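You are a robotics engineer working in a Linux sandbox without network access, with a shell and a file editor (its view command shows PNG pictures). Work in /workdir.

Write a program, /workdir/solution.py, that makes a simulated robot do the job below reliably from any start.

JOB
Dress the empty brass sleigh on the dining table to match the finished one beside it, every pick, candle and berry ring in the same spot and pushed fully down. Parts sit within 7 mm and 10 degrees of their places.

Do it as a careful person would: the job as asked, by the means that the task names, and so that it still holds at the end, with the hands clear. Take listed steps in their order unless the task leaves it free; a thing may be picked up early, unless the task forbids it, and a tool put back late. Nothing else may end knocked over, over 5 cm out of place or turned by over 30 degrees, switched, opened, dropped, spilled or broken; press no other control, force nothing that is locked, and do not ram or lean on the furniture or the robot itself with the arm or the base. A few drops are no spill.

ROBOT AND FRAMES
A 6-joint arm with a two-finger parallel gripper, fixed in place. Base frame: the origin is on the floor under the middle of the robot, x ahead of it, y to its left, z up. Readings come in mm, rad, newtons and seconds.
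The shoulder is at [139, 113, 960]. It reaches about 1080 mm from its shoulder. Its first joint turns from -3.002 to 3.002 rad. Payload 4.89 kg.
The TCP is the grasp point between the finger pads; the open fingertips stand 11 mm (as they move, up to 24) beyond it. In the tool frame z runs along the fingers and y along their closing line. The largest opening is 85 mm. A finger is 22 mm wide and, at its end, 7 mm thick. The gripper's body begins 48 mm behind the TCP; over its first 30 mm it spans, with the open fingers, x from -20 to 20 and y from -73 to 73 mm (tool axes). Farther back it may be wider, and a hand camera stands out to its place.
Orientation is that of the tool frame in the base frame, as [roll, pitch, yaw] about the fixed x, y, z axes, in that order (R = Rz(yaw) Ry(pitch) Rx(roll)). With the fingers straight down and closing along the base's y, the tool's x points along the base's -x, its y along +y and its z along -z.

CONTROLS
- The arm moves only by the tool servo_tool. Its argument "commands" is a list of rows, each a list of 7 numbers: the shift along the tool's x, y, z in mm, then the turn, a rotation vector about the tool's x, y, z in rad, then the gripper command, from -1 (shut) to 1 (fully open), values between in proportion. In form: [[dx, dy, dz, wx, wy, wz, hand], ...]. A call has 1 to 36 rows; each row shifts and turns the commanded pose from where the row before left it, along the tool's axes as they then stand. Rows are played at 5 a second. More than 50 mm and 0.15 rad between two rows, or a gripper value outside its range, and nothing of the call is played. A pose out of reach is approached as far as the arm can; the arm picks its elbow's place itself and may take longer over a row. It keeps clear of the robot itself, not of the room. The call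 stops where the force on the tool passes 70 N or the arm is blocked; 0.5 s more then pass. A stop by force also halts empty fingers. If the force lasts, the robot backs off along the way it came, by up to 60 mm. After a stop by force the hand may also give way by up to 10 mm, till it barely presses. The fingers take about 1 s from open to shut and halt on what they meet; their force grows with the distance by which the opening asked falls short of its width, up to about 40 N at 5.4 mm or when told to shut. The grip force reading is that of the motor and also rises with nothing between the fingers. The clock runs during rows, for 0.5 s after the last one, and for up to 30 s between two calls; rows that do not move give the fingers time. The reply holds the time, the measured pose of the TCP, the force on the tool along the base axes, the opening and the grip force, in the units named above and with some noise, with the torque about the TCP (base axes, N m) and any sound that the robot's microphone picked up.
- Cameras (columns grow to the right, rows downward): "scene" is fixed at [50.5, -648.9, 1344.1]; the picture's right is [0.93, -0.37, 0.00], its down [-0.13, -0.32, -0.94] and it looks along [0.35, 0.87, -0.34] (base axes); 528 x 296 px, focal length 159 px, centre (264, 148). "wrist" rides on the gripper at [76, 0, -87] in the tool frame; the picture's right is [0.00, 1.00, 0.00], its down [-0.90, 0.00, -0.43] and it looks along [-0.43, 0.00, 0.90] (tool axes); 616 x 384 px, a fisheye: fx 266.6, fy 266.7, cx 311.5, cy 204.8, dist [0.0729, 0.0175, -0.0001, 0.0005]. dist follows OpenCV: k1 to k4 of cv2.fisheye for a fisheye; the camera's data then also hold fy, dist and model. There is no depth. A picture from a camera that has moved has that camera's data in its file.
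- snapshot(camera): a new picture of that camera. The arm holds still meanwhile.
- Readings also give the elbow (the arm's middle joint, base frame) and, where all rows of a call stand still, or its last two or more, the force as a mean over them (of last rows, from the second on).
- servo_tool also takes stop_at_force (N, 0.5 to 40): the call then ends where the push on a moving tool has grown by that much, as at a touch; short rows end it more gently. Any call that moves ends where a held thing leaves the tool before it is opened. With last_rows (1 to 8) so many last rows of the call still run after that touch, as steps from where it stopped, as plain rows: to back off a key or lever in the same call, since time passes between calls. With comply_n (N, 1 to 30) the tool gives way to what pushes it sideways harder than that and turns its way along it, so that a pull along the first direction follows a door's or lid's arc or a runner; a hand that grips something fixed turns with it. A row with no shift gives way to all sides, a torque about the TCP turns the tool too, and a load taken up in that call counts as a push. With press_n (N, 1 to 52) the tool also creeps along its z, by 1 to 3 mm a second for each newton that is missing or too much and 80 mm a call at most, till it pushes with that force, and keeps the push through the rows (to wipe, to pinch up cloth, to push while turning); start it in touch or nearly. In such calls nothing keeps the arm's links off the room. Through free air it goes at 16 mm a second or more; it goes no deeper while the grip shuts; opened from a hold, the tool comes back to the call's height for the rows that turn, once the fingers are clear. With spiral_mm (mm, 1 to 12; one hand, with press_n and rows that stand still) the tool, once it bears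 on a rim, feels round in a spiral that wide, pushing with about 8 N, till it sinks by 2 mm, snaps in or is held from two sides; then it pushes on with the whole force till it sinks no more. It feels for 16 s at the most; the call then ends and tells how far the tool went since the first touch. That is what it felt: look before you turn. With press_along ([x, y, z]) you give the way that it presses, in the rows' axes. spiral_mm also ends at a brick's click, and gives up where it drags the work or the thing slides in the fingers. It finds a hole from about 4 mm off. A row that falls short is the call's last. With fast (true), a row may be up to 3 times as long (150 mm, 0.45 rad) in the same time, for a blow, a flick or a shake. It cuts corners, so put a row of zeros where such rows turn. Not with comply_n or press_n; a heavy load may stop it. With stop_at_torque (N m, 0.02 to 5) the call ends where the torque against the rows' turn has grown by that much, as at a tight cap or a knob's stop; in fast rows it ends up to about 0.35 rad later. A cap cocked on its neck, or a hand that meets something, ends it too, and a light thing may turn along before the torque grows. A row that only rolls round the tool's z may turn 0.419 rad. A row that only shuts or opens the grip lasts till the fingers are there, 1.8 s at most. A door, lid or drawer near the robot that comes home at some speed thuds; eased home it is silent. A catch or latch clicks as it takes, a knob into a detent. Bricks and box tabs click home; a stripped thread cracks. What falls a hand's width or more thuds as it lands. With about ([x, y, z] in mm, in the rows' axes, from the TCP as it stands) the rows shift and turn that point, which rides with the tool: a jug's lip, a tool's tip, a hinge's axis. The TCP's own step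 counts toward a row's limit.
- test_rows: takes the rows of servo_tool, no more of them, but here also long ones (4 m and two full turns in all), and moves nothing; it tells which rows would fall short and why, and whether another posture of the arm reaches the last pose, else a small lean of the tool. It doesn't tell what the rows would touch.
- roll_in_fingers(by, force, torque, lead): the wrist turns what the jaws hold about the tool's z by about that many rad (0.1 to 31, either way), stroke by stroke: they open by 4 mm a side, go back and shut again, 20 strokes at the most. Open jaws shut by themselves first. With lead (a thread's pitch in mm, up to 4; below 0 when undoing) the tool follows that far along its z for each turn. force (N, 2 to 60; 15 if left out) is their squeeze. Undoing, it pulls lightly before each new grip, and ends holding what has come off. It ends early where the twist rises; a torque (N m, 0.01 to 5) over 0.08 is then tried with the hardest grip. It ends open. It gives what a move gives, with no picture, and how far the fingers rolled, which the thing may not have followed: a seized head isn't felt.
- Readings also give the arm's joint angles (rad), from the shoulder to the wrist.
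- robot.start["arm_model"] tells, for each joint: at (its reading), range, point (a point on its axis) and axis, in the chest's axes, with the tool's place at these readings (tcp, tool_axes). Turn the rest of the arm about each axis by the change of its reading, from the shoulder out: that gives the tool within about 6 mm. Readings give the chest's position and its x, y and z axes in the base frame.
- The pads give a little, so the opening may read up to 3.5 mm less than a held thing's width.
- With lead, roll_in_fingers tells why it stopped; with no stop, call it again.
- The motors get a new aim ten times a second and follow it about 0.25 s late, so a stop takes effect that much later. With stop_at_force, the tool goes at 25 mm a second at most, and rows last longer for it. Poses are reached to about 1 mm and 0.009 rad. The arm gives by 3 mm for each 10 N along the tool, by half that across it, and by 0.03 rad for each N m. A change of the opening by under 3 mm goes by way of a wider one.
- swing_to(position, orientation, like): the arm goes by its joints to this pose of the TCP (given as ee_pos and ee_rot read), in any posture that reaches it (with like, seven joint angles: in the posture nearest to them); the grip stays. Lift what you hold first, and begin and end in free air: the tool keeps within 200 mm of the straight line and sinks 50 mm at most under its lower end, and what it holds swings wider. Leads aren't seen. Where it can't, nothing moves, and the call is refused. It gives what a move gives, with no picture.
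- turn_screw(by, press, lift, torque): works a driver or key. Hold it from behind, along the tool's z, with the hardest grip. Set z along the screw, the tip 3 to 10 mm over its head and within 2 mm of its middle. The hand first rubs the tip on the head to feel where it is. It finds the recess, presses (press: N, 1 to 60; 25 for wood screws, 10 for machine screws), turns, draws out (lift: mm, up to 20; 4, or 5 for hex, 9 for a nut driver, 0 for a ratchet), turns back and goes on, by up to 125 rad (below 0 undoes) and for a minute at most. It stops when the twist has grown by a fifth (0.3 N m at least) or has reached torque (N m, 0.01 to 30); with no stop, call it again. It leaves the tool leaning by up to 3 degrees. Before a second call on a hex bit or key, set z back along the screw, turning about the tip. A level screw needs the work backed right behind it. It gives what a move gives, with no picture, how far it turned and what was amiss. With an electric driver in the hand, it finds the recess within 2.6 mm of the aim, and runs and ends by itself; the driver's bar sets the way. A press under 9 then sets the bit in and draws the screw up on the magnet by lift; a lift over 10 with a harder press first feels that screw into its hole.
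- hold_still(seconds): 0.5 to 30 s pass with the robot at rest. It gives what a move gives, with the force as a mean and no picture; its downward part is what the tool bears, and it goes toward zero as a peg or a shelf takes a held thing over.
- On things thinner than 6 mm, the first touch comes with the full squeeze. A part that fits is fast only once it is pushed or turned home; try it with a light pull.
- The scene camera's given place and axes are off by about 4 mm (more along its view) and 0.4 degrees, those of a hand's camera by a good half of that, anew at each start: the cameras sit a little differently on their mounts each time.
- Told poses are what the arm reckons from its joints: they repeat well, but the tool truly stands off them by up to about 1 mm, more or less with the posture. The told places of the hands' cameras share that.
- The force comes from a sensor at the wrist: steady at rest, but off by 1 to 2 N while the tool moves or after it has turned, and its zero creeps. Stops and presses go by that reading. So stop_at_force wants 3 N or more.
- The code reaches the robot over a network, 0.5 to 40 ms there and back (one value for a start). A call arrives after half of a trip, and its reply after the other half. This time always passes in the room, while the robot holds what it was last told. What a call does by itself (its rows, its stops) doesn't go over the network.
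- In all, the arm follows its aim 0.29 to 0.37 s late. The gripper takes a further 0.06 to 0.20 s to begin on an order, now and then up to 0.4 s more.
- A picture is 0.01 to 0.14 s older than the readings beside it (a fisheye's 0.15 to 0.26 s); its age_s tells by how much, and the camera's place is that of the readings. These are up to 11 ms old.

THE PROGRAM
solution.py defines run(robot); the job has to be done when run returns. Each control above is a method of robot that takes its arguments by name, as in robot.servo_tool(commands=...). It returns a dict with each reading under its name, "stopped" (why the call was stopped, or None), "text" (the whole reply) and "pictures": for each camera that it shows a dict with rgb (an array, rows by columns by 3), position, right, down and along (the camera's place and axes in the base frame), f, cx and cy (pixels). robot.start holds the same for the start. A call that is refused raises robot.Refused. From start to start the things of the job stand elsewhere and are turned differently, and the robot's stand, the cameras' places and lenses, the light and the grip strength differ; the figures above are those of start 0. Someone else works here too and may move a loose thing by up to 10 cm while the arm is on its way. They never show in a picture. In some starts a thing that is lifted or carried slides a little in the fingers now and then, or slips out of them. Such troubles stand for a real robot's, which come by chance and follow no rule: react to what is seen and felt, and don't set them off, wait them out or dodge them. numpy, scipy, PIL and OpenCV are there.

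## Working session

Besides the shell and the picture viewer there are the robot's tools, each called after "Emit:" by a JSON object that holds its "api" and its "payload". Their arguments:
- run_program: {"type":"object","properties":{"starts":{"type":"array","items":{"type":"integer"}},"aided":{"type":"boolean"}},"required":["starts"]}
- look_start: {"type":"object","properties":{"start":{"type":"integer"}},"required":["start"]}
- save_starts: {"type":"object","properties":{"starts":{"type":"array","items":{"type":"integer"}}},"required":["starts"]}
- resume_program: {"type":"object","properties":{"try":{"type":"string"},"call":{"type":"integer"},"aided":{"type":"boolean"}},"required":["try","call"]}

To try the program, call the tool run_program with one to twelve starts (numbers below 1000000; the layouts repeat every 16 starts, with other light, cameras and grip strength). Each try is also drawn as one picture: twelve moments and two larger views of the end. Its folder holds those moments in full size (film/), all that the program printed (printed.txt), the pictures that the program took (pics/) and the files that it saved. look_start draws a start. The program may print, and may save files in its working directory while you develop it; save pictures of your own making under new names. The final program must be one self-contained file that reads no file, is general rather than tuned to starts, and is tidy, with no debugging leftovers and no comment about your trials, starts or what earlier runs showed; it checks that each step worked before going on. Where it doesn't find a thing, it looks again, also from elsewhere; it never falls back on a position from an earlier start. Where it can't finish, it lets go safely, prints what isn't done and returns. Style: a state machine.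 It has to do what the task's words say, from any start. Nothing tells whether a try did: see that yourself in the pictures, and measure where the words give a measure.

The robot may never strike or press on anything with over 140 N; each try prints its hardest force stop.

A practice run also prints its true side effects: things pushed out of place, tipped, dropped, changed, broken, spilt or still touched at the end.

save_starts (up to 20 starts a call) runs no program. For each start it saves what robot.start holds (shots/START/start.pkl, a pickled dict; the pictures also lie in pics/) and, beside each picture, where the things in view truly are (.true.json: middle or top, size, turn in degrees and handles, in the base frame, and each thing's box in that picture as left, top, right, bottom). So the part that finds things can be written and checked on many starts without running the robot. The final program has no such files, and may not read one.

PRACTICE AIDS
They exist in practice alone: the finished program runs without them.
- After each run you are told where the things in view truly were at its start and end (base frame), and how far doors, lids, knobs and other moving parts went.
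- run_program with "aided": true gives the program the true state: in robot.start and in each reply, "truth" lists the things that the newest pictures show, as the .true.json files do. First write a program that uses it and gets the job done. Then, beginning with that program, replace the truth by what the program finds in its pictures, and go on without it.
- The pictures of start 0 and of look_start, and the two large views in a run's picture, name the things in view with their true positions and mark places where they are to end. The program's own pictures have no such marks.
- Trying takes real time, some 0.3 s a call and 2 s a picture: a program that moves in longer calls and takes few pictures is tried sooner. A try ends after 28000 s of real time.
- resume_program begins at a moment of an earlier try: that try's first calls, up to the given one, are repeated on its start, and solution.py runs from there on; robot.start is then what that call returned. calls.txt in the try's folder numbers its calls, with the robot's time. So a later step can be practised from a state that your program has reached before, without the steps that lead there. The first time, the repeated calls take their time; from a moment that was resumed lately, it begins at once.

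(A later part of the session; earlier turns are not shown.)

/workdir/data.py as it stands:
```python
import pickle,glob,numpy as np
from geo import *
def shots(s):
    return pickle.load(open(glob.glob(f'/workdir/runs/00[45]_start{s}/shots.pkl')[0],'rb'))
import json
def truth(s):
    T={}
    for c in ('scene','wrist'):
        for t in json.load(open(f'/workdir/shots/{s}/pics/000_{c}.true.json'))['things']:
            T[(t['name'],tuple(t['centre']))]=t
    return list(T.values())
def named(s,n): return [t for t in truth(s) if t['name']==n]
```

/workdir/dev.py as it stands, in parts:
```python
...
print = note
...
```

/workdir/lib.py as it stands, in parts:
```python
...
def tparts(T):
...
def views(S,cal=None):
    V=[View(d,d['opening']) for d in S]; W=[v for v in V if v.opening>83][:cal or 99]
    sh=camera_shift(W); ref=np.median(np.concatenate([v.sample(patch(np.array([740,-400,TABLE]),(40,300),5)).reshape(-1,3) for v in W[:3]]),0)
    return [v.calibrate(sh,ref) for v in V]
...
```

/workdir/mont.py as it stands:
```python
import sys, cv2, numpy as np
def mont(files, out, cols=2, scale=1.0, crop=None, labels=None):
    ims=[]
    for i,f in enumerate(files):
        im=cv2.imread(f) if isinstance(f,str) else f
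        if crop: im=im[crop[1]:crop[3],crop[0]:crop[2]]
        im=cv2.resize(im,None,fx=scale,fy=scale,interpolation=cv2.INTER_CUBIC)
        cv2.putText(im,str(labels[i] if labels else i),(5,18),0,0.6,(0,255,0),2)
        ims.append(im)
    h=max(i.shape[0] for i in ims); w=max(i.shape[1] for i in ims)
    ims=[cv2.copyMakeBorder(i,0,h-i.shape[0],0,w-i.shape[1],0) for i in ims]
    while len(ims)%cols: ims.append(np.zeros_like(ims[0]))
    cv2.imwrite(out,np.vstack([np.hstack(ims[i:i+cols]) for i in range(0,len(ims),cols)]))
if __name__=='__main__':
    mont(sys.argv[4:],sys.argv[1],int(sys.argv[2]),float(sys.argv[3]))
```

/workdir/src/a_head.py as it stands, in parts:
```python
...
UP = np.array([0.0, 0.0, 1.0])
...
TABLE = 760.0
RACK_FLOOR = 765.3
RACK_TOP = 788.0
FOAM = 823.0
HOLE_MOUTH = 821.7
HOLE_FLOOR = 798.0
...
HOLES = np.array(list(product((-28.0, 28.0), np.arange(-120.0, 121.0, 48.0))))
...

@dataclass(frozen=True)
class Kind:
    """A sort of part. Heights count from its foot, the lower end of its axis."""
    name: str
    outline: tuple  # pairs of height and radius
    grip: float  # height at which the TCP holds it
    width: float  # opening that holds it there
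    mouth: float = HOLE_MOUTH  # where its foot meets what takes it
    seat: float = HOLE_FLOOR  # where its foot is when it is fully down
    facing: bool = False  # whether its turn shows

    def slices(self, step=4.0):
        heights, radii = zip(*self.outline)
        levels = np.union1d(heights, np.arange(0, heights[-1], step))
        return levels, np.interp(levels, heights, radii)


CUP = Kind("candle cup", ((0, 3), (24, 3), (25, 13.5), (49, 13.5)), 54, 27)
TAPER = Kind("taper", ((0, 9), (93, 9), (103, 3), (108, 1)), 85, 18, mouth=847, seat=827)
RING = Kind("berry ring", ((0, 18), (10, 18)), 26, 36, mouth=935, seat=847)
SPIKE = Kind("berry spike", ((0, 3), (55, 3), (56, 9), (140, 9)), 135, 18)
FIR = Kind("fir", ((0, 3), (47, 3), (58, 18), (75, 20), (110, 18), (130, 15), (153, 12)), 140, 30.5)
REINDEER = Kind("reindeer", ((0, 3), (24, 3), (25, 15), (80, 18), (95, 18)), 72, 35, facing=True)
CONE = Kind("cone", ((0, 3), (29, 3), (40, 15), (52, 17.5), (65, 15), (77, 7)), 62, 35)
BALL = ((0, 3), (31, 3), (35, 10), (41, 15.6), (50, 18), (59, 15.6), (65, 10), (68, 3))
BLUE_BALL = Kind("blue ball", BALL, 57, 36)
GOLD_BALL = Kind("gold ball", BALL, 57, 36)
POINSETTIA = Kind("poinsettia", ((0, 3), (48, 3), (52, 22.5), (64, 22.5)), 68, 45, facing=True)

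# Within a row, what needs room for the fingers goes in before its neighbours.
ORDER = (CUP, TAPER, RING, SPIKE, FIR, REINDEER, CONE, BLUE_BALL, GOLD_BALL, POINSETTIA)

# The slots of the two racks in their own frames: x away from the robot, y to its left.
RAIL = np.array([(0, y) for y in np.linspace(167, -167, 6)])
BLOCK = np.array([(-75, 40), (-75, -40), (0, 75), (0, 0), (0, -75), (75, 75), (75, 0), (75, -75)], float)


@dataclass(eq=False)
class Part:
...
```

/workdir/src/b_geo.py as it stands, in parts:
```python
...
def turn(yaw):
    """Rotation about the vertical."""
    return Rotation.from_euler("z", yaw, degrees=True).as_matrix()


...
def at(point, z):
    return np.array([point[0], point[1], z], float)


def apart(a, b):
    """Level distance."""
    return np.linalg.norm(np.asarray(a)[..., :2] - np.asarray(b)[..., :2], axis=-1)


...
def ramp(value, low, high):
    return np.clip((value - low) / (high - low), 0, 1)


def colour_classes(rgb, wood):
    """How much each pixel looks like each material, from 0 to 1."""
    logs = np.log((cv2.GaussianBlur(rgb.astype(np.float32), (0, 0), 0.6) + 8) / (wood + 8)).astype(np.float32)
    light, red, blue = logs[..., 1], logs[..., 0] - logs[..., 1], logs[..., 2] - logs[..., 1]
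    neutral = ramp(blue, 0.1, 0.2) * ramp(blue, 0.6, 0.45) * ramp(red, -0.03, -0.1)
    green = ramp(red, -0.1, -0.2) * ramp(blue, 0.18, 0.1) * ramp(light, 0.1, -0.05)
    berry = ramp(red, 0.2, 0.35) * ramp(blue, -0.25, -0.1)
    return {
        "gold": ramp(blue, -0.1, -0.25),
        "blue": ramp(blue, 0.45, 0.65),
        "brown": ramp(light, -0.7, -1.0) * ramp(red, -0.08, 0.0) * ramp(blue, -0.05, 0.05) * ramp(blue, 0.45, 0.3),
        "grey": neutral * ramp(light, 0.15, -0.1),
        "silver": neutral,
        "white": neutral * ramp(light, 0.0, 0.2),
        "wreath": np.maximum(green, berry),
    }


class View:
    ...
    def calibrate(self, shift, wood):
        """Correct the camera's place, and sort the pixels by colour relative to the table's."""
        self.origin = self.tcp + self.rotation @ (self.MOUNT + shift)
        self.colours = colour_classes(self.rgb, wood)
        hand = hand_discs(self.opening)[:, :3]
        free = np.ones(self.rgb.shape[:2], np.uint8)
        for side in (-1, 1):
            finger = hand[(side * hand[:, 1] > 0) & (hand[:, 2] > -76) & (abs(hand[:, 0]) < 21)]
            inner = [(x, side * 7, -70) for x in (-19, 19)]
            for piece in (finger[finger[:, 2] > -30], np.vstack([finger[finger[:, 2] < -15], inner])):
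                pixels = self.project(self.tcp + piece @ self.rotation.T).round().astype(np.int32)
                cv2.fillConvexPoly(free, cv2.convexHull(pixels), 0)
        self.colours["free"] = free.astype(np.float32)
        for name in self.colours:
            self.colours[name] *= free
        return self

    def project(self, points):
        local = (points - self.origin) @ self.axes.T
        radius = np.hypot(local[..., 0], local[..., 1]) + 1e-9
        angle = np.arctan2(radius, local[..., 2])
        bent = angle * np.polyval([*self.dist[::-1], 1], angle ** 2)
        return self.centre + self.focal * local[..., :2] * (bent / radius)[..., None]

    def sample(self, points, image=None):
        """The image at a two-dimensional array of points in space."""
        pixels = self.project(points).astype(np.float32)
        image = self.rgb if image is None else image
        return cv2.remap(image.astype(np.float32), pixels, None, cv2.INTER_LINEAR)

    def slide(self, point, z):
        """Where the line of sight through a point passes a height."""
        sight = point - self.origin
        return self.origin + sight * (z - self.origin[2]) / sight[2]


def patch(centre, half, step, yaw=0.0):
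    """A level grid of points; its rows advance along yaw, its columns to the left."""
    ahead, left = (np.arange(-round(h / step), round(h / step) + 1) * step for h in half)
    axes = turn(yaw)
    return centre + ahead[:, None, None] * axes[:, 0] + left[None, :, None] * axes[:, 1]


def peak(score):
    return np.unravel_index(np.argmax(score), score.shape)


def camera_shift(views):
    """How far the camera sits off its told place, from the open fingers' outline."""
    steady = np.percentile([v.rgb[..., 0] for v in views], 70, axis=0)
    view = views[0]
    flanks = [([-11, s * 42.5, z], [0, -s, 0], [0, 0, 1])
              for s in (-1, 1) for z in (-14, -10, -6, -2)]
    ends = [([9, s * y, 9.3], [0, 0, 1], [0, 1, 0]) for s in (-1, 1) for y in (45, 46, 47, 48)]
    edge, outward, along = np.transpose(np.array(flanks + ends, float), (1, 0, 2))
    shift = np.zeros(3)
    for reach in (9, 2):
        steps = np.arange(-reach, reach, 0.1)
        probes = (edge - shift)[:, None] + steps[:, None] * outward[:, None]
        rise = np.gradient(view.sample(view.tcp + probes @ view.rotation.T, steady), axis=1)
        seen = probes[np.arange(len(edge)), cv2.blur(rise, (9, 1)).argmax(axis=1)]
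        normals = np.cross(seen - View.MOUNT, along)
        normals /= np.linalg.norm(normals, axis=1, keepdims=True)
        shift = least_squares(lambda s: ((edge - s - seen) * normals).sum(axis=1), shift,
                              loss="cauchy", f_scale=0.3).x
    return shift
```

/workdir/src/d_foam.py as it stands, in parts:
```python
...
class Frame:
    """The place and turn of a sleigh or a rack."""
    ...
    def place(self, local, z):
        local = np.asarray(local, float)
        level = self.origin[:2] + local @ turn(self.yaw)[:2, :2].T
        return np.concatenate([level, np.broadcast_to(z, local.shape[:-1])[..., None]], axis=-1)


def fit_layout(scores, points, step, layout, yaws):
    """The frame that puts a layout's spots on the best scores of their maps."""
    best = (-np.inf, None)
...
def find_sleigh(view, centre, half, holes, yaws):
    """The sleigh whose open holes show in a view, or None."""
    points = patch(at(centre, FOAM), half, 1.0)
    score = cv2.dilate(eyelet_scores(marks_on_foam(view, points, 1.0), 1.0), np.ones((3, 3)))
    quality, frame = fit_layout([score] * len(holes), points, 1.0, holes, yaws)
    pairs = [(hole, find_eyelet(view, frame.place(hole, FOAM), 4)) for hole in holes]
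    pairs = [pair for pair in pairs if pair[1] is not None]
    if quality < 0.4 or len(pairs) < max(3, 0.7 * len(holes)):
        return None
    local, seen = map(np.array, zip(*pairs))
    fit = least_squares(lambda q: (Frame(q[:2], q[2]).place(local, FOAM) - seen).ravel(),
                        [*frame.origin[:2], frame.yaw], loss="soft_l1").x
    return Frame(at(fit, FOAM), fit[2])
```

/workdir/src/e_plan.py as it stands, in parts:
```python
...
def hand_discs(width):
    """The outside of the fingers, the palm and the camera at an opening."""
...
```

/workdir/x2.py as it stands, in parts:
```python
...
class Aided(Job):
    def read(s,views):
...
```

```bash
cd /workdir; python3 - <<'E'
s=open('src/a_head.py').read()
a=s.index('@dataclass(frozen=True)'); b=s.index('# Within a row')
s=s[:a]+'''@dataclass(frozen=True)
class Kind:
    """A sort of part. Heights count from its foot, the lower end of its axis."""
    name: str
    count: int
    colour: str
    outline: tuple  # pairs of height and radius
    grip: float  # height at which the TCP holds it
    width: float  # opening that holds it there
    mouth: float = HOLE_MOUTH  # where its foot meets what takes it
    seat: float = HOLE_FLOOR  # where its foot is when it is fully down
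    facing: bool = False  # whether its turn shows
    coloured: tuple = None  # outline of what has its colour, if that is not all of its head

    def slices(self, step=4.0, seen=False):
        """Heights and radii of the whole part, or of what shows in its colour."""
        heights, radii = zip(*(seen and self.coloured or self.outline))
        levels = np.union1d(heights, np.arange(heights[0], heights[-1], step))
        radii = np.interp(levels, heights, radii)
        return (levels[radii > 3], radii[radii > 3]) if seen else (levels, radii)


BALL = ((0, 3), (31, 3), (33, 6), (35, 10), (41, 15.6), (50, 18), (59, 15.6), (65, 10), (68, 3.5))
CUP = Kind("candle cup", 2, "gold", ((0, 3), (24, 3), (25, 13.5), (49, 13.5)), 54, 27)
TAPER = Kind("taper", 2, "blue", ((0, 9), (93, 9), (102, 3.5), (108, 1)), 85, 18, mouth=847, seat=827)
RING = Kind("berry ring", 2, "wreath", ((0, 18), (10, 18)), 26, 36, mouth=935, seat=847)
SPIKE = Kind("berry spike", 2, "gold", ((0, 3), (55, 3), (56, 8.5), (140, 8.5)), 135, 18)
FIR = Kind("fir", 2, "grey", ((0, 3), (47, 3), (58, 18), (75, 20), (110, 18), (153, 15)), 140, 30.5,
           coloured=((48, 6), (60, 16), (75, 19), (105, 17), (130, 11), (135, 6), (153, 4)))
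REINDEER = Kind("reindeer", 1, "gold", ((0, 3), (24, 3), (25, 15), (80, 18), (95, 18)), 72, 35, facing=True,
                coloured=((25, 14.5), (34, 14.5)))
CONE = Kind("cone", 1, "brown", ((0, 3), (29, 3), (40, 14), (52, 17), (65, 14), (77, 6)), 62, 35)
BLUE_BALL = Kind("blue ball", 1, "blue", BALL, 57, 36)
GOLD_BALL = Kind("gold ball", 1, "gold", BALL, 57, 36)
POINSETTIA = Kind("poinsettia", 2, "gold", ((0, 3), (48, 3), (52, 22.5), (64, 22.5)), 68, 45, facing=True,
                  coloured=((55, 18), (61, 18), (64, 8)))

'''+s[b:]
open('src/a_head.py','w').write(s)
s=open('src/b_geo.py').read()
s=s.replace('''        hand = hand_discs(self.opening)[:, :3]
''','''        hand = hand_discs(self.opening)[:, :3]
''').replace('''            inner = [(x, side * 7, -70) for x in (-19, 19)]
            for piece in (finger[finger[:, 2] > -30], np.vstack([finger[finger[:, 2] < -15], inner])):
''','''            knuckle = [(x, side * y, z) for x in (-19, 19) for y, z in ((7, -70), (self.opening / 2, -28))]
            for piece in (finger[finger[:, 2] > -30], np.vstack([finger[finger[:, 2] < -15], knuckle])):
''')
s=s.replace('''def camera_shift(views):''','''def table_colour(views):
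    points = patch(np.array([800, -250, TABLE]), (130, 550), 6)
    pixels = np.concatenate([view.sample(points).reshape(-1, 3) for view in views]) + 1
    red, blue = pixels[:, 0] / pixels[:, 1], pixels[:, 2] / pixels[:, 1]
    return np.median(pixels[(abs(red - 1.27) < 0.15) & (abs(blue - 0.67) < 0.11)], axis=0)


def camera_shift(views):''')
open('src/b_geo.py','w').write(s)
s=open('lib.py').read()
s=s.replace("ref=np.median(np.concatenate([v.sample(patch(np.array([740,-400,TABLE]),(40,300),5)).reshape(-1,3) for v in W[:3]]),0)","ref=table_colour(W[:3])")
open('lib.py','w').write(s)
E
cat > src/f_parts.py <<'E'
# ---------------------------------------------------------------- seeing the parts

def seen_share(views, colour, points):
    """The share of the views, among those not hidden by the hand, in which points have a colour."""
    both = sum(view.sample(points, np.dstack([view.colours[colour], view.colours["free"]])) for view in views)
    return both[..., 0] / np.maximum(both[..., 1], 1)


def standing_scores(views, kind, feet, step, hidden):
    """How much it looks as if a part stood on each point of a level grid."""
    levels, radii = kind.slices(2, seen=True)
    shown = np.flatnonzero(feet[0, 0, 2] + levels > hidden)
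    total = 0
    for i in shown[(np.array([0.15, 0.5, 0.85]) * len(shown)).astype(int)]:
        share = seen_share(views, kind.colour, feet + levels[i] * UP)
        radius = apart(patch(np.zeros(3), (radii[i] + 9,) * 2, step), np.zeros(3))
        inside, around = radius < 0.9 * radii[i], abs(radius - radii[i] - 6) < 3
        total = total + cv2.filter2D(share, -1, np.float32(inside / inside.sum() - around / around.sum()))
    return total / 3


def silhouette(view, kind, foot, axis, hidden):
    """The depth in pixels of each pixel inside a part's outline, on a window, and that window's corner."""
    levels, radii = kind.slices(8, seen=True)
    centres = foot + levels[:, None] * axis
    across = np.linalg.svd(axis[None])[2][1:]
    around = np.linspace(0, 2 * np.pi, 20, endpoint=False)
    circle = np.c_[np.cos(around), np.sin(around)] @ across
    rims = centres[:, None] + radii[:, None, None] * circle
    rims[..., 2] = np.maximum(rims[..., 2], hidden)
    pixels = view.project(rims)
    corner = pixels.min(axis=(0, 1)).astype(int) - 12
    mask = np.zeros((pixels.max(axis=(0, 1)).astype(int) + 13 - corner)[::-1], np.uint8)
    fine = ((pixels - corner) * 16).astype(np.int32)
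    for pair in zip(fine, fine[1:]):
        cv2.fillConvexPoly(mask, cv2.convexHull(np.concatenate(pair)), 1, shift=4)
    inside, outside = (cv2.distanceTransform(m, cv2.DIST_L2, 5) for m in (mask, 1 - mask))
    return inside - outside - mask, corner


def sight_part(view, kind, foot, within, hidden, axis=UP):
    """Slide a part's outline over a view: the best score, up to 1, and the foot that goes with it."""
    levels, _ = kind.slices(seen=True)
    middle = foot + levels.mean() * axis
    scale = view.focal[0] / np.linalg.norm(middle - view.origin)
    depth, corner = silhouette(view, kind, foot, axis, hidden)
    reach = int(within * scale) + 1
    columns, rows = (np.arange(-reach, n + reach, dtype=np.float32) + c for n, c in zip(depth.shape[::-1], corner))
    colour, free = (cv2.remap(view.colours[name], *np.meshgrid(columns, rows), cv2.INTER_NEAREST)
                    for name in (kind.colour, "free"))
    shares = []
    for zone in (np.clip(depth + 0.5, 0, 1), np.clip(0.5 - depth, 0, 1) * (depth > -min(11, 1 + 4 * scale))):
        zone = np.float32(zone / zone.sum())
        seen = cv2.matchTemplate(free, zone, cv2.TM_CCORR)
        shares.append(cv2.matchTemplate(colour, zone, cv2.TM_CCORR) / np.maximum(seen, 0.6))
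    score = cv2.GaussianBlur(shares[0] - shares[1], (0, 0), 0.7)
    pixel = view.project(middle) + np.array(peak(score))[::-1] - reach
    shift = least_squares(lambda q: view.project(middle + at(q, 0)) - pixel, [0, 0], diff_step=1e-3, method="lm").x
    return float(score.max()), foot + at(shift, 0)


def fit_frame(local, seen, frame):
    """Shift and turn a frame till its local points lie on the seen ones."""
    def misses(q):
        return np.r_[(Frame(q[:2], q[2]).place(local, 0) - seen)[:, :2].ravel(), 0.3 * (q[2] - frame.yaw)]

    fit = least_squares(misses, [*frame.origin[:2], frame.yaw], loss="soft_l1").x
    return Frame(at(fit, frame.origin[2]), fit[2])


def assign(views, kinds, feet, hidden, within):
    """Share out the parts of a kit over places, by their looks: a Part and a score for each place."""
    table = {}
    for (i, place), kind in product(enumerate(feet), kinds):
        sights = [sight_part(view, kind, place(kind), within, hidden(kind)) for view in views]
        scores, found = map(np.array, zip(*sorted(sights, key=lambda s: -s[0])[:3]))
        table[i, kind] = Part(kind, np.median(found, axis=0)), scores.mean()
    kit = [kind for kind in kinds for _ in range(kind.count)]
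    rows, columns = linear_sum_assignment([[-table[i, kind][1] for kind in kit] for i in range(len(feet))])
    assign.table = table
    return [table[i, kit[j]] for i, j in zip(rows, columns)]


def find_racks(views, sleigh):
    """The block and the rail, each as a frame and its slots."""
    step = 3.0
    feet = patch(at(sleigh.origin + (-80, 130, 0), RACK_FLOOR), (240, 480), step)
    score = np.max([standing_scores(views, kind, feet, step, RACK_TOP) for kind in ORDER if kind is not RING], axis=0)
    racks = []
    for slots in (BLOCK, RAIL):
        _, frame = fit_layout([score] * len(slots), feet, step, slots, np.arange(-30, 30.1, 1.5))
        racks.append((frame, slots))
        for slot in frame.place(slots, 0):
            score[apart(feet, slot) < 30] = 0
    return racks


def find_model(views, sleigh):
    """The finished sleigh, by the parts that stand in it; its back is not yet told from its front."""
    step = 2.0
    feet = patch(at(sleigh.origin + (-30, -430, 0), 0), (200, 300), step)
    score = np.max([standing_scores(views, kind, feet + kind.seat * UP, step, FOAM)
                    for kind in ORDER if kind not in (CUP, RING)], axis=0)
    return fit_layout([score] * len(HOLES), feet, step, HOLES, np.arange(-30, 30.1, 1.0))[1]


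E
cat > t13.py <<'E'
from lib import *
import time,sys
for s in range(16):
    V=views(shots(s)); t0=time.time(); f=find_sleigh(V[1],[850,-270],(260,330),HOLES,np.arange(-25,25.1,1)); P=tparts(truth(s))
    racks=find_racks(V[:3],f); t1=time.time()
    places=np.concatenate([fr.place(sl,RACK_FLOOR) for fr,sl in racks]); kinds=[k for k in ORDER if k is not RING]
    A=assign([V[i] for i in (0,1,6,8,9,10)],kinds,[lambda k,p=p:p for p in places],lambda k:RACK_TOP,4); t2=time.time()
    err=[min(apart(p.foot,q.foot) for q in P if q.kind is p.kind) for p,_ in A]
    T=assign.table; marg=min((sc+A[j][1]-T[i,A[j][0].kind][1]-T[j,p.kind][1],p.kind.name,A[j][0].kind.name) for i,(p,sc) in enumerate(A) for j in range(14) if A[j][0].kind is not p.kind)
    print(s,np.round(err,0),'min',round(min(a[1] for a in A),2),'margin',round(marg[0],2),marg[1:],round(t1-t0,1),round(t2-t1,1))
    m=find_model(V[1:3],f); t3=time.time(); kinds=[k for k in ORDER if k not in(RING,CUP)]
    A=assign(V[2:6],kinds,[lambda k,h=h:m.place(h,k.seat) for h in HOLES],lambda k:857 if k is TAPER else FOAM,4); T=assign.table
    marg=min((sc+A[j][1]-T[i,A[j][0].kind][1]-T[j,p.kind][1],p.kind.name,A[j][0].kind.name) for i,(p,sc) in enumerate(A) for j in range(12) if A[j][0].kind is not p.kind)
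    print('   ',m.origin[:2],m.yaw,''.join(p.kind.name[:3]+' ' for p,_ in A),np.array([a[1] for a in A]),round(marg[0],2),marg[1:],round(t3-t2,1))
E
python3 t13.py
```

```text
Traceback (most recent call last):
  File "/workdir/t13.py", line 7, in <module>
    A=assign([V[i] for i in (0,1,6,8,9,10)],kinds,[lambda k,p=p:p for p in places],lambda k:RACK_TOP,4); t2=time.time()
  File "/workdir/src/f_parts.py", line 75, in assign
    sights = [sight_part(view, kind, place(kind), within, hidden(kind)) for view in views]
              ~~~~~~~~~~^^^^^^^^^^^^^^^^^^^^^^^^^^^^^^^^^^^^^^^^^^^^^^^
  File "/workdir/src/f_parts.py", line 49, in sight_part
    colour, free = (cv2.remap(view.colours[name], *np.meshgrid(columns, rows), cv2.INTER_NEAREST)
    ^^^^^^^^^^^^
  File "/workdir/src/f_parts.py", line 49, in <genexpr>
    colour, free = (cv2.remap(view.colours[name], *np.meshgrid(columns, rows), cv2.INTER_NEAREST)
                    ~~~~~~~~~^^^^^^^^^^^^^^^^^^^^^^^^^^^^^^^^^^^^^^^^^^^^^^^^^^^^^^^^^^^^^^^^^^^^
cv2.error: OpenCV(4.12.0) /io/opencv/modules/imgproc/src/imgwarp.cpp:1821: error: (-215:Assertion failed) ((map1.type() == CV_32FC2 || map1.type() == CV_16SC2) && map2.empty()) || (map1.type() == CV_32FC1 && map2.type() == CV_32FC1) in function 'remap'
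```

```bash
cd /workdir; python3 - <<'E'
s=open('src/b_geo.py').read()
s=s.replace('''    def sample(self, points''','''    def unproject(self, pixel, z):
        """The point at a height that shows at a pixel."""
        flat = (pixel - self.centre) / self.focal
        angle = bent = np.linalg.norm(flat) + 1e-9
        for _ in range(12):
            angle = bent / np.polyval([*self.dist[::-1], 1], angle ** 2)
        return self.slide(self.origin + np.r_[np.sin(angle) * flat / bent, np.cos(angle)] @ self.axes, z)

    def sample(self, points''')
open('src/b_geo.py','w').write(s)
s=open('src/f_parts.py').read()
s=s.replace('''    columns, rows = (np.arange(-reach, n + reach, dtype=np.float32) + c for n, c in zip(depth.shape[::-1], corner))
    colour, free = (cv2.remap(view.colours[name], *np.meshgrid(columns, rows), cv2.INTER_NEAREST)
                    for name in (kind.colour, "free"))
''','''    size = (depth.shape[1] + 2 * reach, depth.shape[0] + 2 * reach)
    colour, free = (cv2.warpAffine(view.colours[name], np.c_[np.eye(2), reach - corner], size)
                    for name in (kind.colour, "free"))
''').replace('''    shift = least_squares(lambda q: view.project(middle + at(q, 0)) - pixel, [0, 0], diff_step=1e-3, method="lm").x
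    return float(score.max()), foot + at(shift, 0)
''','''    return float(score.max()), foot + view.unproject(pixel, middle[2]) - middle
''')
open('src/f_parts.py','w').write(s)
E
python3 t13.py
```

```text
0 [5. 3. 7. 3. 8. 2. 4. 4. 1. 2. 1. 2. 2. 1.] min 0.54 margin 0.02 ('gold ball', 'poinsettia') 2.2 2.1
    [ 910.04 -729.45] 4.0 rei gol poi con blu poi fir tap ber ber tap fir  [0.42 0.51 0.61 0.69 0.86 0.71 0.29 0.52 0.64 0.63 0.72 0.7 ] 0.19 ('gold ball', 'poinsettia') 0.7
1 [ 3.  2.  6.  2.  5.  2. 12.  2.  1.  3.  1.  1.  0.  0.] min 0.56 margin 0.02 ('gold ball', 'poinsettia') 2.3 2.2
    [ 790.   -743.83] -1.0 rei gol poi con blu poi fir tap ber ber tap fir  [0.46 0.59 0.7  0.72 0.86 0.66 0.59 0.77 0.65 0.63 0.76 0.69] 0.19 ('gold ball', 'poinsettia') 0.7
2 [6. 6. 8. 2. 2. 3. 1. 1. 3. 3. 1. 2. 2. 1.] min 0.55 margin 0.07 ('gold ball', 'poinsettia') 2.2 2.1
    [ 915.13 -641.2 ] 0.0 rei gol poi con blu poi fir tap ber ber tap fir  [ 0.53  0.51  0.71  0.69  0.86  0.64 -0.02  0.69  0.63  0.59  0.75  0.7 ] 0.32 ('fir', 'gold ball') 0.6
3 [474.   3.   6.   6.   4.   5.   4.   3.   3.   1.   1.   1. 387.   1.] min 0.56 margin 0.01 ('gold ball', 'poinsettia') 1.9 2.1
    [ 887.   -681.13] -3.0 rei gol poi con blu poi fir tap ber ber tap fir  [0.56 0.59 0.71 0.72 0.86 0.65 0.5  0.76 0.64 0.64 0.74 0.72] 0.28 ('poinsettia', 'gold ball') 0.7
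4 [ 1.  2. 10.  3.  7.  3.  2.  2.  2.  1.  1.  2.  1.  2.] min 0.53 margin 0.03 ('gold ball', 'poinsettia') 1.9 2.0
    [ 792.07 -702.  ] 5.0 rei gol poi con blu poi fir tap ber ber tap fir  [0.4  0.52 0.64 0.72 0.86 0.63 0.7  0.77 0.66 0.66 0.75 0.67] 0.2 ('poinsettia', 'gold ball') 0.7
5 [ 3.  5. 11.  1.  5.  5.  1.  4.  2.  2.  2.  2.  1.  2.] min 0.52 margin 0.05 ('gold ball', 'poinsettia') 2.4 2.3
    [ 867.15 -640.7 ] 3.0 rei gol poi con blu poi fir tap ber ber tap fir  [0.43 0.56 0.66 0.7  0.85 0.65 0.53 0.77 0.6  0.58 0.76 0.65] 0.27 ('gold ball', 'poinsettia') 0.8
6 [5. 4. 7. 6. 7. 6. 3. 3. 2. 3. 1. 2. 2. 0.] min 0.48 margin 0.04 ('gold ball', 'poinsettia') 2.0 2.1
    [ 818.95 -737.24] 3.0 rei gol poi con blu poi fir tap ber ber tap fir  [0.38 0.49 0.59 0.65 0.85 0.63 0.24 0.75 0.62 0.56 0.72 0.69] 0.24 ('gold ball', 'poinsettia') 0.6
7 [ 3.  1.  4. 10.  3.  1.  5.  2.  3.  2.  1.  2.  2.  2.] min 0.58 margin 0.03 ('gold ball', 'poinsettia') 1.8 2.0
    [ 895.35 -632.21] 0.0 rei gol poi con blu poi fir tap ber ber tap fir  [0.51 0.56 0.72 0.59 0.84 0.76 0.66 0.72 0.76 0.72 0.69 0.72] 0.32 ('gold ball', 'poinsettia') 0.7
8 [0. 1. 6. 9. 4. 1. 5. 3. 5. 3. 2. 4. 4. 3.] min 0.52 margin 0.08 ('gold ball', 'poinsettia') 2.0 2.0
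    [ 905.56 -643.89] 0.0 rei gol poi con blu poi fir tap ber ber tap fir  [0.49 0.6  0.72 0.72 0.86 0.71 0.43 0.76 0.62 0.59 0.76 0.68] 0.3 ('gold ball', 'poinsettia') 0.7
9 [ 3.  1.  3. 10.  5.  1.  6.  2.  1.  3.  2.  2.  1.  1.] min 0.54 margin 0.01 ('gold ball', 'poinsettia') 2.1 2.4
    [ 786.06 -756.81] 0.0 rei gol poi con blu poi fir tap ber ber tap fir  [0.54 0.61 0.68 0.72 0.86 0.75 0.62 0.78 0.67 0.69 0.76 0.72] 0.25 ('gold ball', 'poinsettia') 0.7
10 [ 5.  3.  9.  1.  7.  5.  2. 10.  3.  2.  2.  2.  2.  2.] min 0.55 margin 0.02 ('gold ball', 'poinsettia') 2.1 2.1
    [ 868.01 -747.33] 13.0 rei gol poi con blu poi fir tap ber ber tap fir  [0.4  0.54 0.56 0.71 0.86 0.72 0.72 0.67 0.64 0.6  0.75 0.68] 0.27 ('poinsettia', 'gold ball') 0.6
11 [2. 3. 6. 7. 7. 3. 5. 3. 1. 2. 1. 4. 2. 1.] min 0.49 margin 0.1 ('gold ball', 'poinsettia') 1.8 2.1
    [ 861.04 -690.82] 1.0 rei gol poi con blu poi fir tap ber ber tap fir  [0.39 0.44 0.62 0.63 0.84 0.62 0.37 0.75 0.58 0.56 0.71 0.71] 0.22 ('poinsettia', 'gold ball') 0.6
12 [ 3.  1.  6.  5.  3.  1. 11.  2.  4.  4.  2.  4.  3.  3.] min 0.5 margin 0.03 ('gold ball', 'poinsettia') 1.8 2.4
    [ 875.54 -641.82] 3.0 rei gol poi con blu poi fir tap ber ber tap fir  [0.53 0.5  0.65 0.68 0.84 0.68 0.7  0.74 0.63 0.55 0.72 0.68] 0.31 ('poinsettia', 'gold ball') 1.0
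13 [3. 5. 6. 7. 6. 3. 4. 2. 4. 1. 2. 1. 2. 2.] min 0.5 margin 0.03 ('gold ball', 'poinsettia') 2.4 2.3
    [ 784.6  -631.95] -2.0 rei gol poi con blu poi fir tap ber ber tap fir  [0.52 0.59 0.68 0.69 0.87 0.59 0.67 0.77 0.63 0.65 0.73 0.66] 0.17 ('gold ball', 'poinsettia') 0.7
14 [2. 1. 9. 6. 5. 2. 4. 2. 1. 2. 2. 1. 1. 2.] min 0.52 margin 0.06 ('gold ball', 'poinsettia') 2.1 2.4
    [ 843.49 -755.33] -2.0 rei gol poi con blu poi fir tap ber ber tap fir  [0.14 0.53 0.65 0.7  0.84 0.65 0.55 0.76 0.59 0.55 0.74 0.71] 0.3 ('gold ball', 'poinsettia') 0.9
15 [2. 2. 4. 8. 4. 2. 7. 5. 2. 3. 0. 1. 1. 2.] min 0.43 margin 0.02 ('gold ball', 'poinsettia') 2.0 2.1
    [ 802.03 -654.21] 0.0 rei gol poi con blu poi fir tap ber ber tap fir  [0.55 0.62 0.67 0.71 0.87 0.61 0.64 0.77 0.68 0.65 0.76 0.62] 0.14 ('gold ball', 'poinsettia') 0.8
```

```bash
cd /workdir; python3 - <<'E'
s=open('src/a_head.py').read()
s=s.replace('''        radii = np.interp(levels, heights, radii)
        return (levels[radii > 3], radii[radii > 3]) if seen else (levels, radii)
''','''        radii = np.interp(levels, heights, radii)
        keep = radii > (3 if seen and self.colour != "gold" else 0)
        return levels[keep], radii[keep]
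''').replace('''Kind("poinsettia", 2, "gold"''','''Kind("poinsettia", 2, "petal"''').replace("coloured=((25, 14.5), (34, 14.5))","coloured=((0, 3), (24, 3), (25, 14.5), (34, 14.5))")
open('src/a_head.py','w').write(s)
s=open('src/b_geo.py').read()
a=s.index('    def unproject'); b=s.index('    def sample'); s=s[:a]+s[b:]
s=s.replace('''        "blue": ramp''','''        "petal": ramp(blue, -0.15, -0.8) * ramp(red, 0.16, 0.08),
        "blue": ramp''')
open('src/b_geo.py','w').write(s)
s=open('src/f_parts.py').read()
s=s.replace("shown = np.flatnonzero(feet[0, 0, 2] + levels > hidden)","shown = np.flatnonzero((feet[0, 0, 2] + levels > hidden) & (radii > 3))")
a=s.index('def sight_part'); b=s.index('def fit_frame')
s=s[:a]+'''def outline_scores(view, kind, feet, hidden, axis):
    """How well a part's outline fits a view, up to 1, for a small grid of feet; and how much of it shows."""
    levels, radii = kind.slices(seen=True)
    foot, middle = feet.mean(axis=(0, 1)), np.average(levels, weights=radii) * axis
    depth, corner = silhouette(view, kind, foot, axis, hidden)
    slides = view.project(feet + middle) - view.project(foot + middle)
    reach = int(abs(slides).max()) + 2
    size = (depth.shape[1] + 2 * reach, depth.shape[0] + 2 * reach)
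    colour, free = (cv2.warpAffine(view.colours[name], np.c_[np.eye(2), reach - corner], size)
                    for name in (kind.colour, "free"))
    band = min(11, 1 + 4 * view.focal[0] / np.linalg.norm(foot + middle - view.origin))
    shares = []
    for zone in (np.clip(0.5 - depth, 0, 1) * (depth > -band), np.clip(depth + 0.5, 0, 1)):
        zone = np.float32(zone / zone.sum())
        shown = cv2.matchTemplate(free, zone, cv2.TM_CCORR)
        shares.append(cv2.matchTemplate(colour, zone, cv2.TM_CCORR) / np.maximum(shown, 0.3))
    score = cv2.remap(shares[1] - shares[0], np.float32(slides + reach), None, cv2.INTER_LINEAR)
    return score, shown[reach, reach]


def sight_part(views, kind, foot, within, hidden, axis=UP):
    """The best fit of a part near a place: its score and its foot."""
    feet = patch(foot, (within, within), 0.5)
    scores, shown = zip(*(outline_scores(view, kind, feet, hidden, axis) for view in views))
    score = np.tensordot(shown, scores, 1) / max(sum(shown), 0.5)
    return float(score.max()), feet[peak(score)]


'''+s[b:]
a=s.index('def assign'); b=s.index('def find_racks')
s=s[:a]+'''def share_out(views, places, levels):
    """Which part of the kit stands at each place, as a Part and a score.

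    levels gives, for each kind that may occur, the height of its foot and
    the height below which it is hidden.
    """
    sights = {(i, kind): sight_part(views, kind, at(place, foot), 6, hidden)
              for i, place in enumerate(places) for kind, (foot, hidden) in levels.items()}
    kit = [kind for kind in levels for _ in range(kind.count)]
    rows, columns = linear_sum_assignment([[-sights[i, kind][0] for kind in kit] for i in range(len(places))])
    share_out.table = sights
    return [(Part(kit[j], sights[i, kit[j]][1]), sights[i, kit[j]][0]) for i, j in zip(rows, columns)]


'''+s[b:]
open('src/f_parts.py','w').write(s)
E
cat > t13.py <<'E'
from lib import *
import time,sys
def margin(A):
    T=share_out.table; m=min((sc+A[j][1]-T[i,A[j][0].kind][0]-T[j,p.kind][0],p.kind.name[:5],A[j][0].kind.name[:5]) for i,(p,sc) in enumerate(A) for j in range(len(A)) if A[j][0].kind is not p.kind); return f'{m[0]:.2f} {m[1]}/{m[2]}'
for s in range(16):
    V=views(shots(s)); t0=time.time(); f=find_sleigh(V[1],[850,-270],(260,330),HOLES,np.arange(-25,25.1,1)); P=tparts(truth(s))
    racks=find_racks(V[:3],f)
    places=np.concatenate([fr.place(sl,RACK_FLOOR) for fr,sl in racks])
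    A=share_out([V[i] for i in (0,1,6,8,9,10)],places,{k:(RACK_FLOOR,RACK_TOP) for k in ORDER if k is not RING})
    err=[min(apart(p.foot,q.foot) for q in P if q.kind is p.kind) for p,_ in A]
    m=find_model(V[1:3],f)
    print(s,np.round(err).astype(int),'min',round(min(a[1] for a in A),2),margin(A),end=' | ')
    A=share_out(V[2:6],m.place(HOLES,0),{k:(k.seat,857 if k is TAPER else FOAM) for k in ORDER if k not in(RING,CUP)})
    print(''.join(p.kind.name[0] for p,_ in A),round(min(a[1] for a in A),2),margin(A),round(time.time()-t0,1))
E
python3 t13.py
```

```text
0 [3 3 1 1 1 3 1 2 1 1 1 2 2 1] min 0.49 0.28 candl/reind | rgpcbpftbbtf 0.39 0.27 gold /poins 6.7
1 [1 2 2 2 2 2 4 1 1 1 2 1 1 2] min 0.51 0.23 candl/reind | rgpcbpftbbtf 0.46 0.37 gold /poins 9.0
2 [3 3 3 4 1 1 3 2 2 2 1 2 2 1] min 0.46 0.20 candl/reind | rgpcbpftbbtf 0.09 0.34 gold /poins 5.9
3 [3 2 4 2 2 3 2 2 1 1 1 1 0 1] min 0.51 0.25 candl/reind | rgpcbpftbbtf 0.5 0.38 gold /poins 5.4
4 [2 2 5 1 2 3 0 1 0 0 1 2 1 2] min 0.45 0.21 candl/reind | rgpcbpftbbtf 0.43 0.32 gold /poins 6.2
5 [4 4 4 1 2 4 1 3 1 1 1 2 1 1] min 0.45 0.20 candl/reind | rgpcbpftbbtf 0.43 0.38 gold /poins 6.0
6 [3 3 1 3 1 4 2 2 1 1 1 2 2 0] min 0.43 0.20 candl/reind | rgpcbpftbbtf 0.36 0.29 gold /poins 6.3
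7 [1 1 2 4 2 0 3 1 2 1 1 2 2 2] min 0.48 0.21 candl/reind | rgpcbpftbbtf 0.47 0.45 gold /poins 6.8
8 [1 1 4 3 0 1 5 2 3 2 2 3 4 3] min 0.29 0.22 candl/reind | rgpcbpftbbtf 0.47 0.37 gold /poins 6.9
9 [0 1 1 4 1 1 4 0 3 2 2 2 1 0] min 0.51 0.24 candl/reind | rgpcbpftbbtf 0.49 0.40 gold /poins 6.7
10 [4 4 3 2 3 4 2 3 2 2 2 3 2 2] min 0.51 0.22 candl/reind | rgpcbpftbbtf 0.37 0.36 gold /poins 6.4
11 [3 2 3 3 2 3 6 3 1 1 2 4 2 1] min 0.37 0.16 candl/reind | rgpcbpftbbtf 0.37 0.26 gold /poins 6.8
12 [2 1 2 3 1 1 5 1 2 3 2 4 3 2] min 0.47 0.16 candl/reind | rgpcbpftbbtf 0.41 0.37 gold /poins 6.6
13 [3 3 5 2 2 4 4 3 2 1 2 1 2 2] min 0.45 0.19 candl/reind | rgpcbpftbbtf 0.45 0.34 gold /poins 6.8
14 [2 1 5 1 1 2 3 1 0 1 2 1 0 1] min 0.47 0.18 candl/reind | rgpcbpftbbtf 0.34 0.40 gold /poins 5.9
15 [2 1 1 4 0 3 6 2 2 2 1 1 0 1] min 0.36 0.17 candl/reind | rgpcbpftbbtf 0.47 0.37 gold /poins 7.3
```

```bash
cd /workdir; cat >> src/f_parts.py <<'E'
def face_right_way(views, frame):
    """The frame, turned half round if the taller end wall is not at its back."""
    wall = np.array(list(product(np.arange(-45, 46, 5), (170, 172, 174, 176))), float).reshape(-1, 4, 2)
    heights = 825 + 2 * (wall[..., 1] - 148)
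    back, front = (seen_share(views, "gold", frame.place(sign * wall, heights)).mean() for sign in (1, -1))
    face_right_way.margin = back - front
    return frame if back > front else Frame(frame.origin, frame.yaw + 180)


def find_rings(views, sleighs):
    """The rings that lie on the table, the surest first."""
    step = 2.0
    feet = patch(at(sleighs[0].origin + (-80, -130, 0), TABLE), (260, 520), step)
    score = standing_scores(views, RING, feet, step, TABLE)
    for sleigh in sleighs:
        score[sleigh.covers(feet, (55, 170))] = 0
    found = []
    while score.max() > 0.15 and len(found) < 5:
        foot = feet[peak(score)]
        score[apart(feet, foot) < 30] = 0
        found.append(sight_part(views, RING, foot, 6, TABLE))
    find_rings.scores = [s for s, _ in found]
    return [foot for score, foot in sorted(found, key=lambda f: -f[0]) if score > 0.25]


def card_columns(views, model):
    """Columns that cover the white card in front of the finished sleigh."""
    points = patch(at(model.origin + (-170, 0, 0), TABLE + 20), (100, 220), 10)
    white = cv2.blur(seen_share(views, "silver", points), (2, 2)) > 0.6
    return [(x, y, 16, TABLE + 48) for x, y, _ in points[white]]


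def reindeer_yaw(views, foot):
    """The turn of a standing reindeer; at a turn of zero it faces to the right."""
    body = [(0, y, 57) for y in range(-10, 15, 3)]
    neck = [(0, -10, 62), (0, -11, 66), (0, -12, 70), (0, -13, 74), (0, -14, 78), (0, -17, 76)]
    legs = [(x, y, z) for x in (-3, 3) for y in (-8, 11) for z in (42, 47)]
    yaws = np.arange(-180, 180, 2.0)
    points = foot + np.array([np.array(body + neck + neck + legs) @ turn(yaw).T for yaw in yaws])
    score = seen_share(views, "silver", points).mean(axis=1)
    score = np.convolve(np.tile(score, 3), np.hanning(21), "same")[len(yaws):-len(yaws)]
    return yaws[score.argmax()]


E
python3 - <<'E'
s=open('/workdir/src/d_foam.py').read()
s=s.replace('''        return np.concatenate([level, np.broadcast_to(z, local.shape[:-1])[..., None]], axis=-1)
''','''        return np.concatenate([level, np.broadcast_to(z, local.shape[:-1])[..., None]], axis=-1)

    def covers(self, points, half):
        return np.all(abs((points - self.origin) @ turn(self.yaw)[:, :2]) < half, axis=-1)
''')
s=s.replace('''    fit = least_squares(lambda q: (Frame(q[:2], q[2]).place(local, FOAM) - seen).ravel(),
                        [*frame.origin[:2], frame.yaw], loss="soft_l1").x
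    return Frame(at(fit, FOAM), fit[2])
''','''    return fit_frame(local, seen, frame)
''')
open('/workdir/src/d_foam.py','w').write(s)
E
cat > t14.py <<'E'
from lib import *
ims=[]
for s in range(16):
    V=views(shots(s)); f=find_sleigh(V[1],[850,-270],(260,330),HOLES,np.arange(-25,25.1,1)); P=tparts(truth(s)); m=find_model(V[1:3],f)
    f=face_right_way(V[:3],f); a=face_right_way.margin; m=face_right_way(V[1:6],m); b=face_right_way.margin
    R=find_rings(V[:3],[f,m]); r=[p for p in P if p.kind is REINDEER][0]; C=card_columns(V[1:6],m)
    sc,ft=sight_part([V[1],V[6],V[8],V[2]],REINDEER,r.foot,6,RACK_TOP)
    sc,fm=sight_part(V[2:6],REINDEER,m.place(HOLES[0],798),6,FOAM)
    print(s,round(a,2),round(b,2),np.array(find_rings.scores),[round(min(apart(q,p.foot) for q in R),1) for p in P if p.kind is RING],len(C),'deer',reindeer_yaw([V[1],V[6],V[8],V[2]],ft)-r.yaw,ft-r.foot)
    if s%2==0 or s==13:
        for v in (V[2],V[5]): ims.append(v.sample(patch(fm+57*UP,(40,40),.4,m.yaw))[::-1,::-1,::-1].astype(np.uint8).copy()); cv2.line(ims[-1],(0,100),(200,100),(0,0,255))
mont(ims,'v/a.png',8,1)
E
python3 t14.py
```

```text
0 0.64 0.9 [0.32 0.26] [np.float64(2.5)] 56 deer -150.0 [ 0. -1.  0.]
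1 0.33 0.82 [0.33 0.31] [np.float64(0.5)] 54 deer -159.0 [-1.   1.5  0. ]
2 0.75 0.88 [0.35 0.29] [np.float64(3.4)] 54 deer -145.0 [ 0.5 -1.5  0. ]
3 0.43 0.99 [0.4  0.32] [np.float64(1.2)] 38 deer -151.0 [0. 0. 0.]
4 0.61 0.81 [0.3  0.28] [np.float64(1.8)] 51 deer -154.0 [ 0. -2.  0.]
5 0.58 0.92 [0.36 0.35] [np.float64(1.2)] 47 deer -149.0 [-1. -1.  0.]
6 0.65 0.83 [0.28 0.26] [np.float64(2.3)] 43 deer -151.0 [ 0. -1.  0.]
7 0.57 0.91 [0.36 0.32] [np.float64(1.4)] 42 deer -152.0 [ 1. -1.  0.]
8 0.55 0.97 [0.38 0.37] [np.float64(4.9)] 54 deer -143.0 [ 2. -2.  0.]
9 0.61 0.93 [0.37 0.31] [np.float64(0.6)] 43 deer -1.0 [0. 0. 0.]
10 0.36 0.93 [0.38 0.36] [np.float64(4.4)] 41 deer -152.0 [-1.5 -2.   0. ]
11 0.71 0.89 [0.29 0.15] [np.float64(213.8)] 54 deer -153.0 [ 0.  -1.5  0. ]
12 0.56 0.94 [0.31 0.27] [np.float64(2.0)] 61 deer -148.0 [ 1.5 -1.5  0. ]
13 -0.65 0.99 [0.33 0.28] [np.float64(0.8)] 39 deer -151.0 [0. 0. 0.]
14 0.47 0.81 [0.3  0.31] [np.float64(0.5)] 37 deer -157.0 [-1.   1.5  0. ]
15 0.65 1.0 [0.36 0.35] [np.float64(2.2)] 39 deer -8.0 [0. 0. 0.]
```

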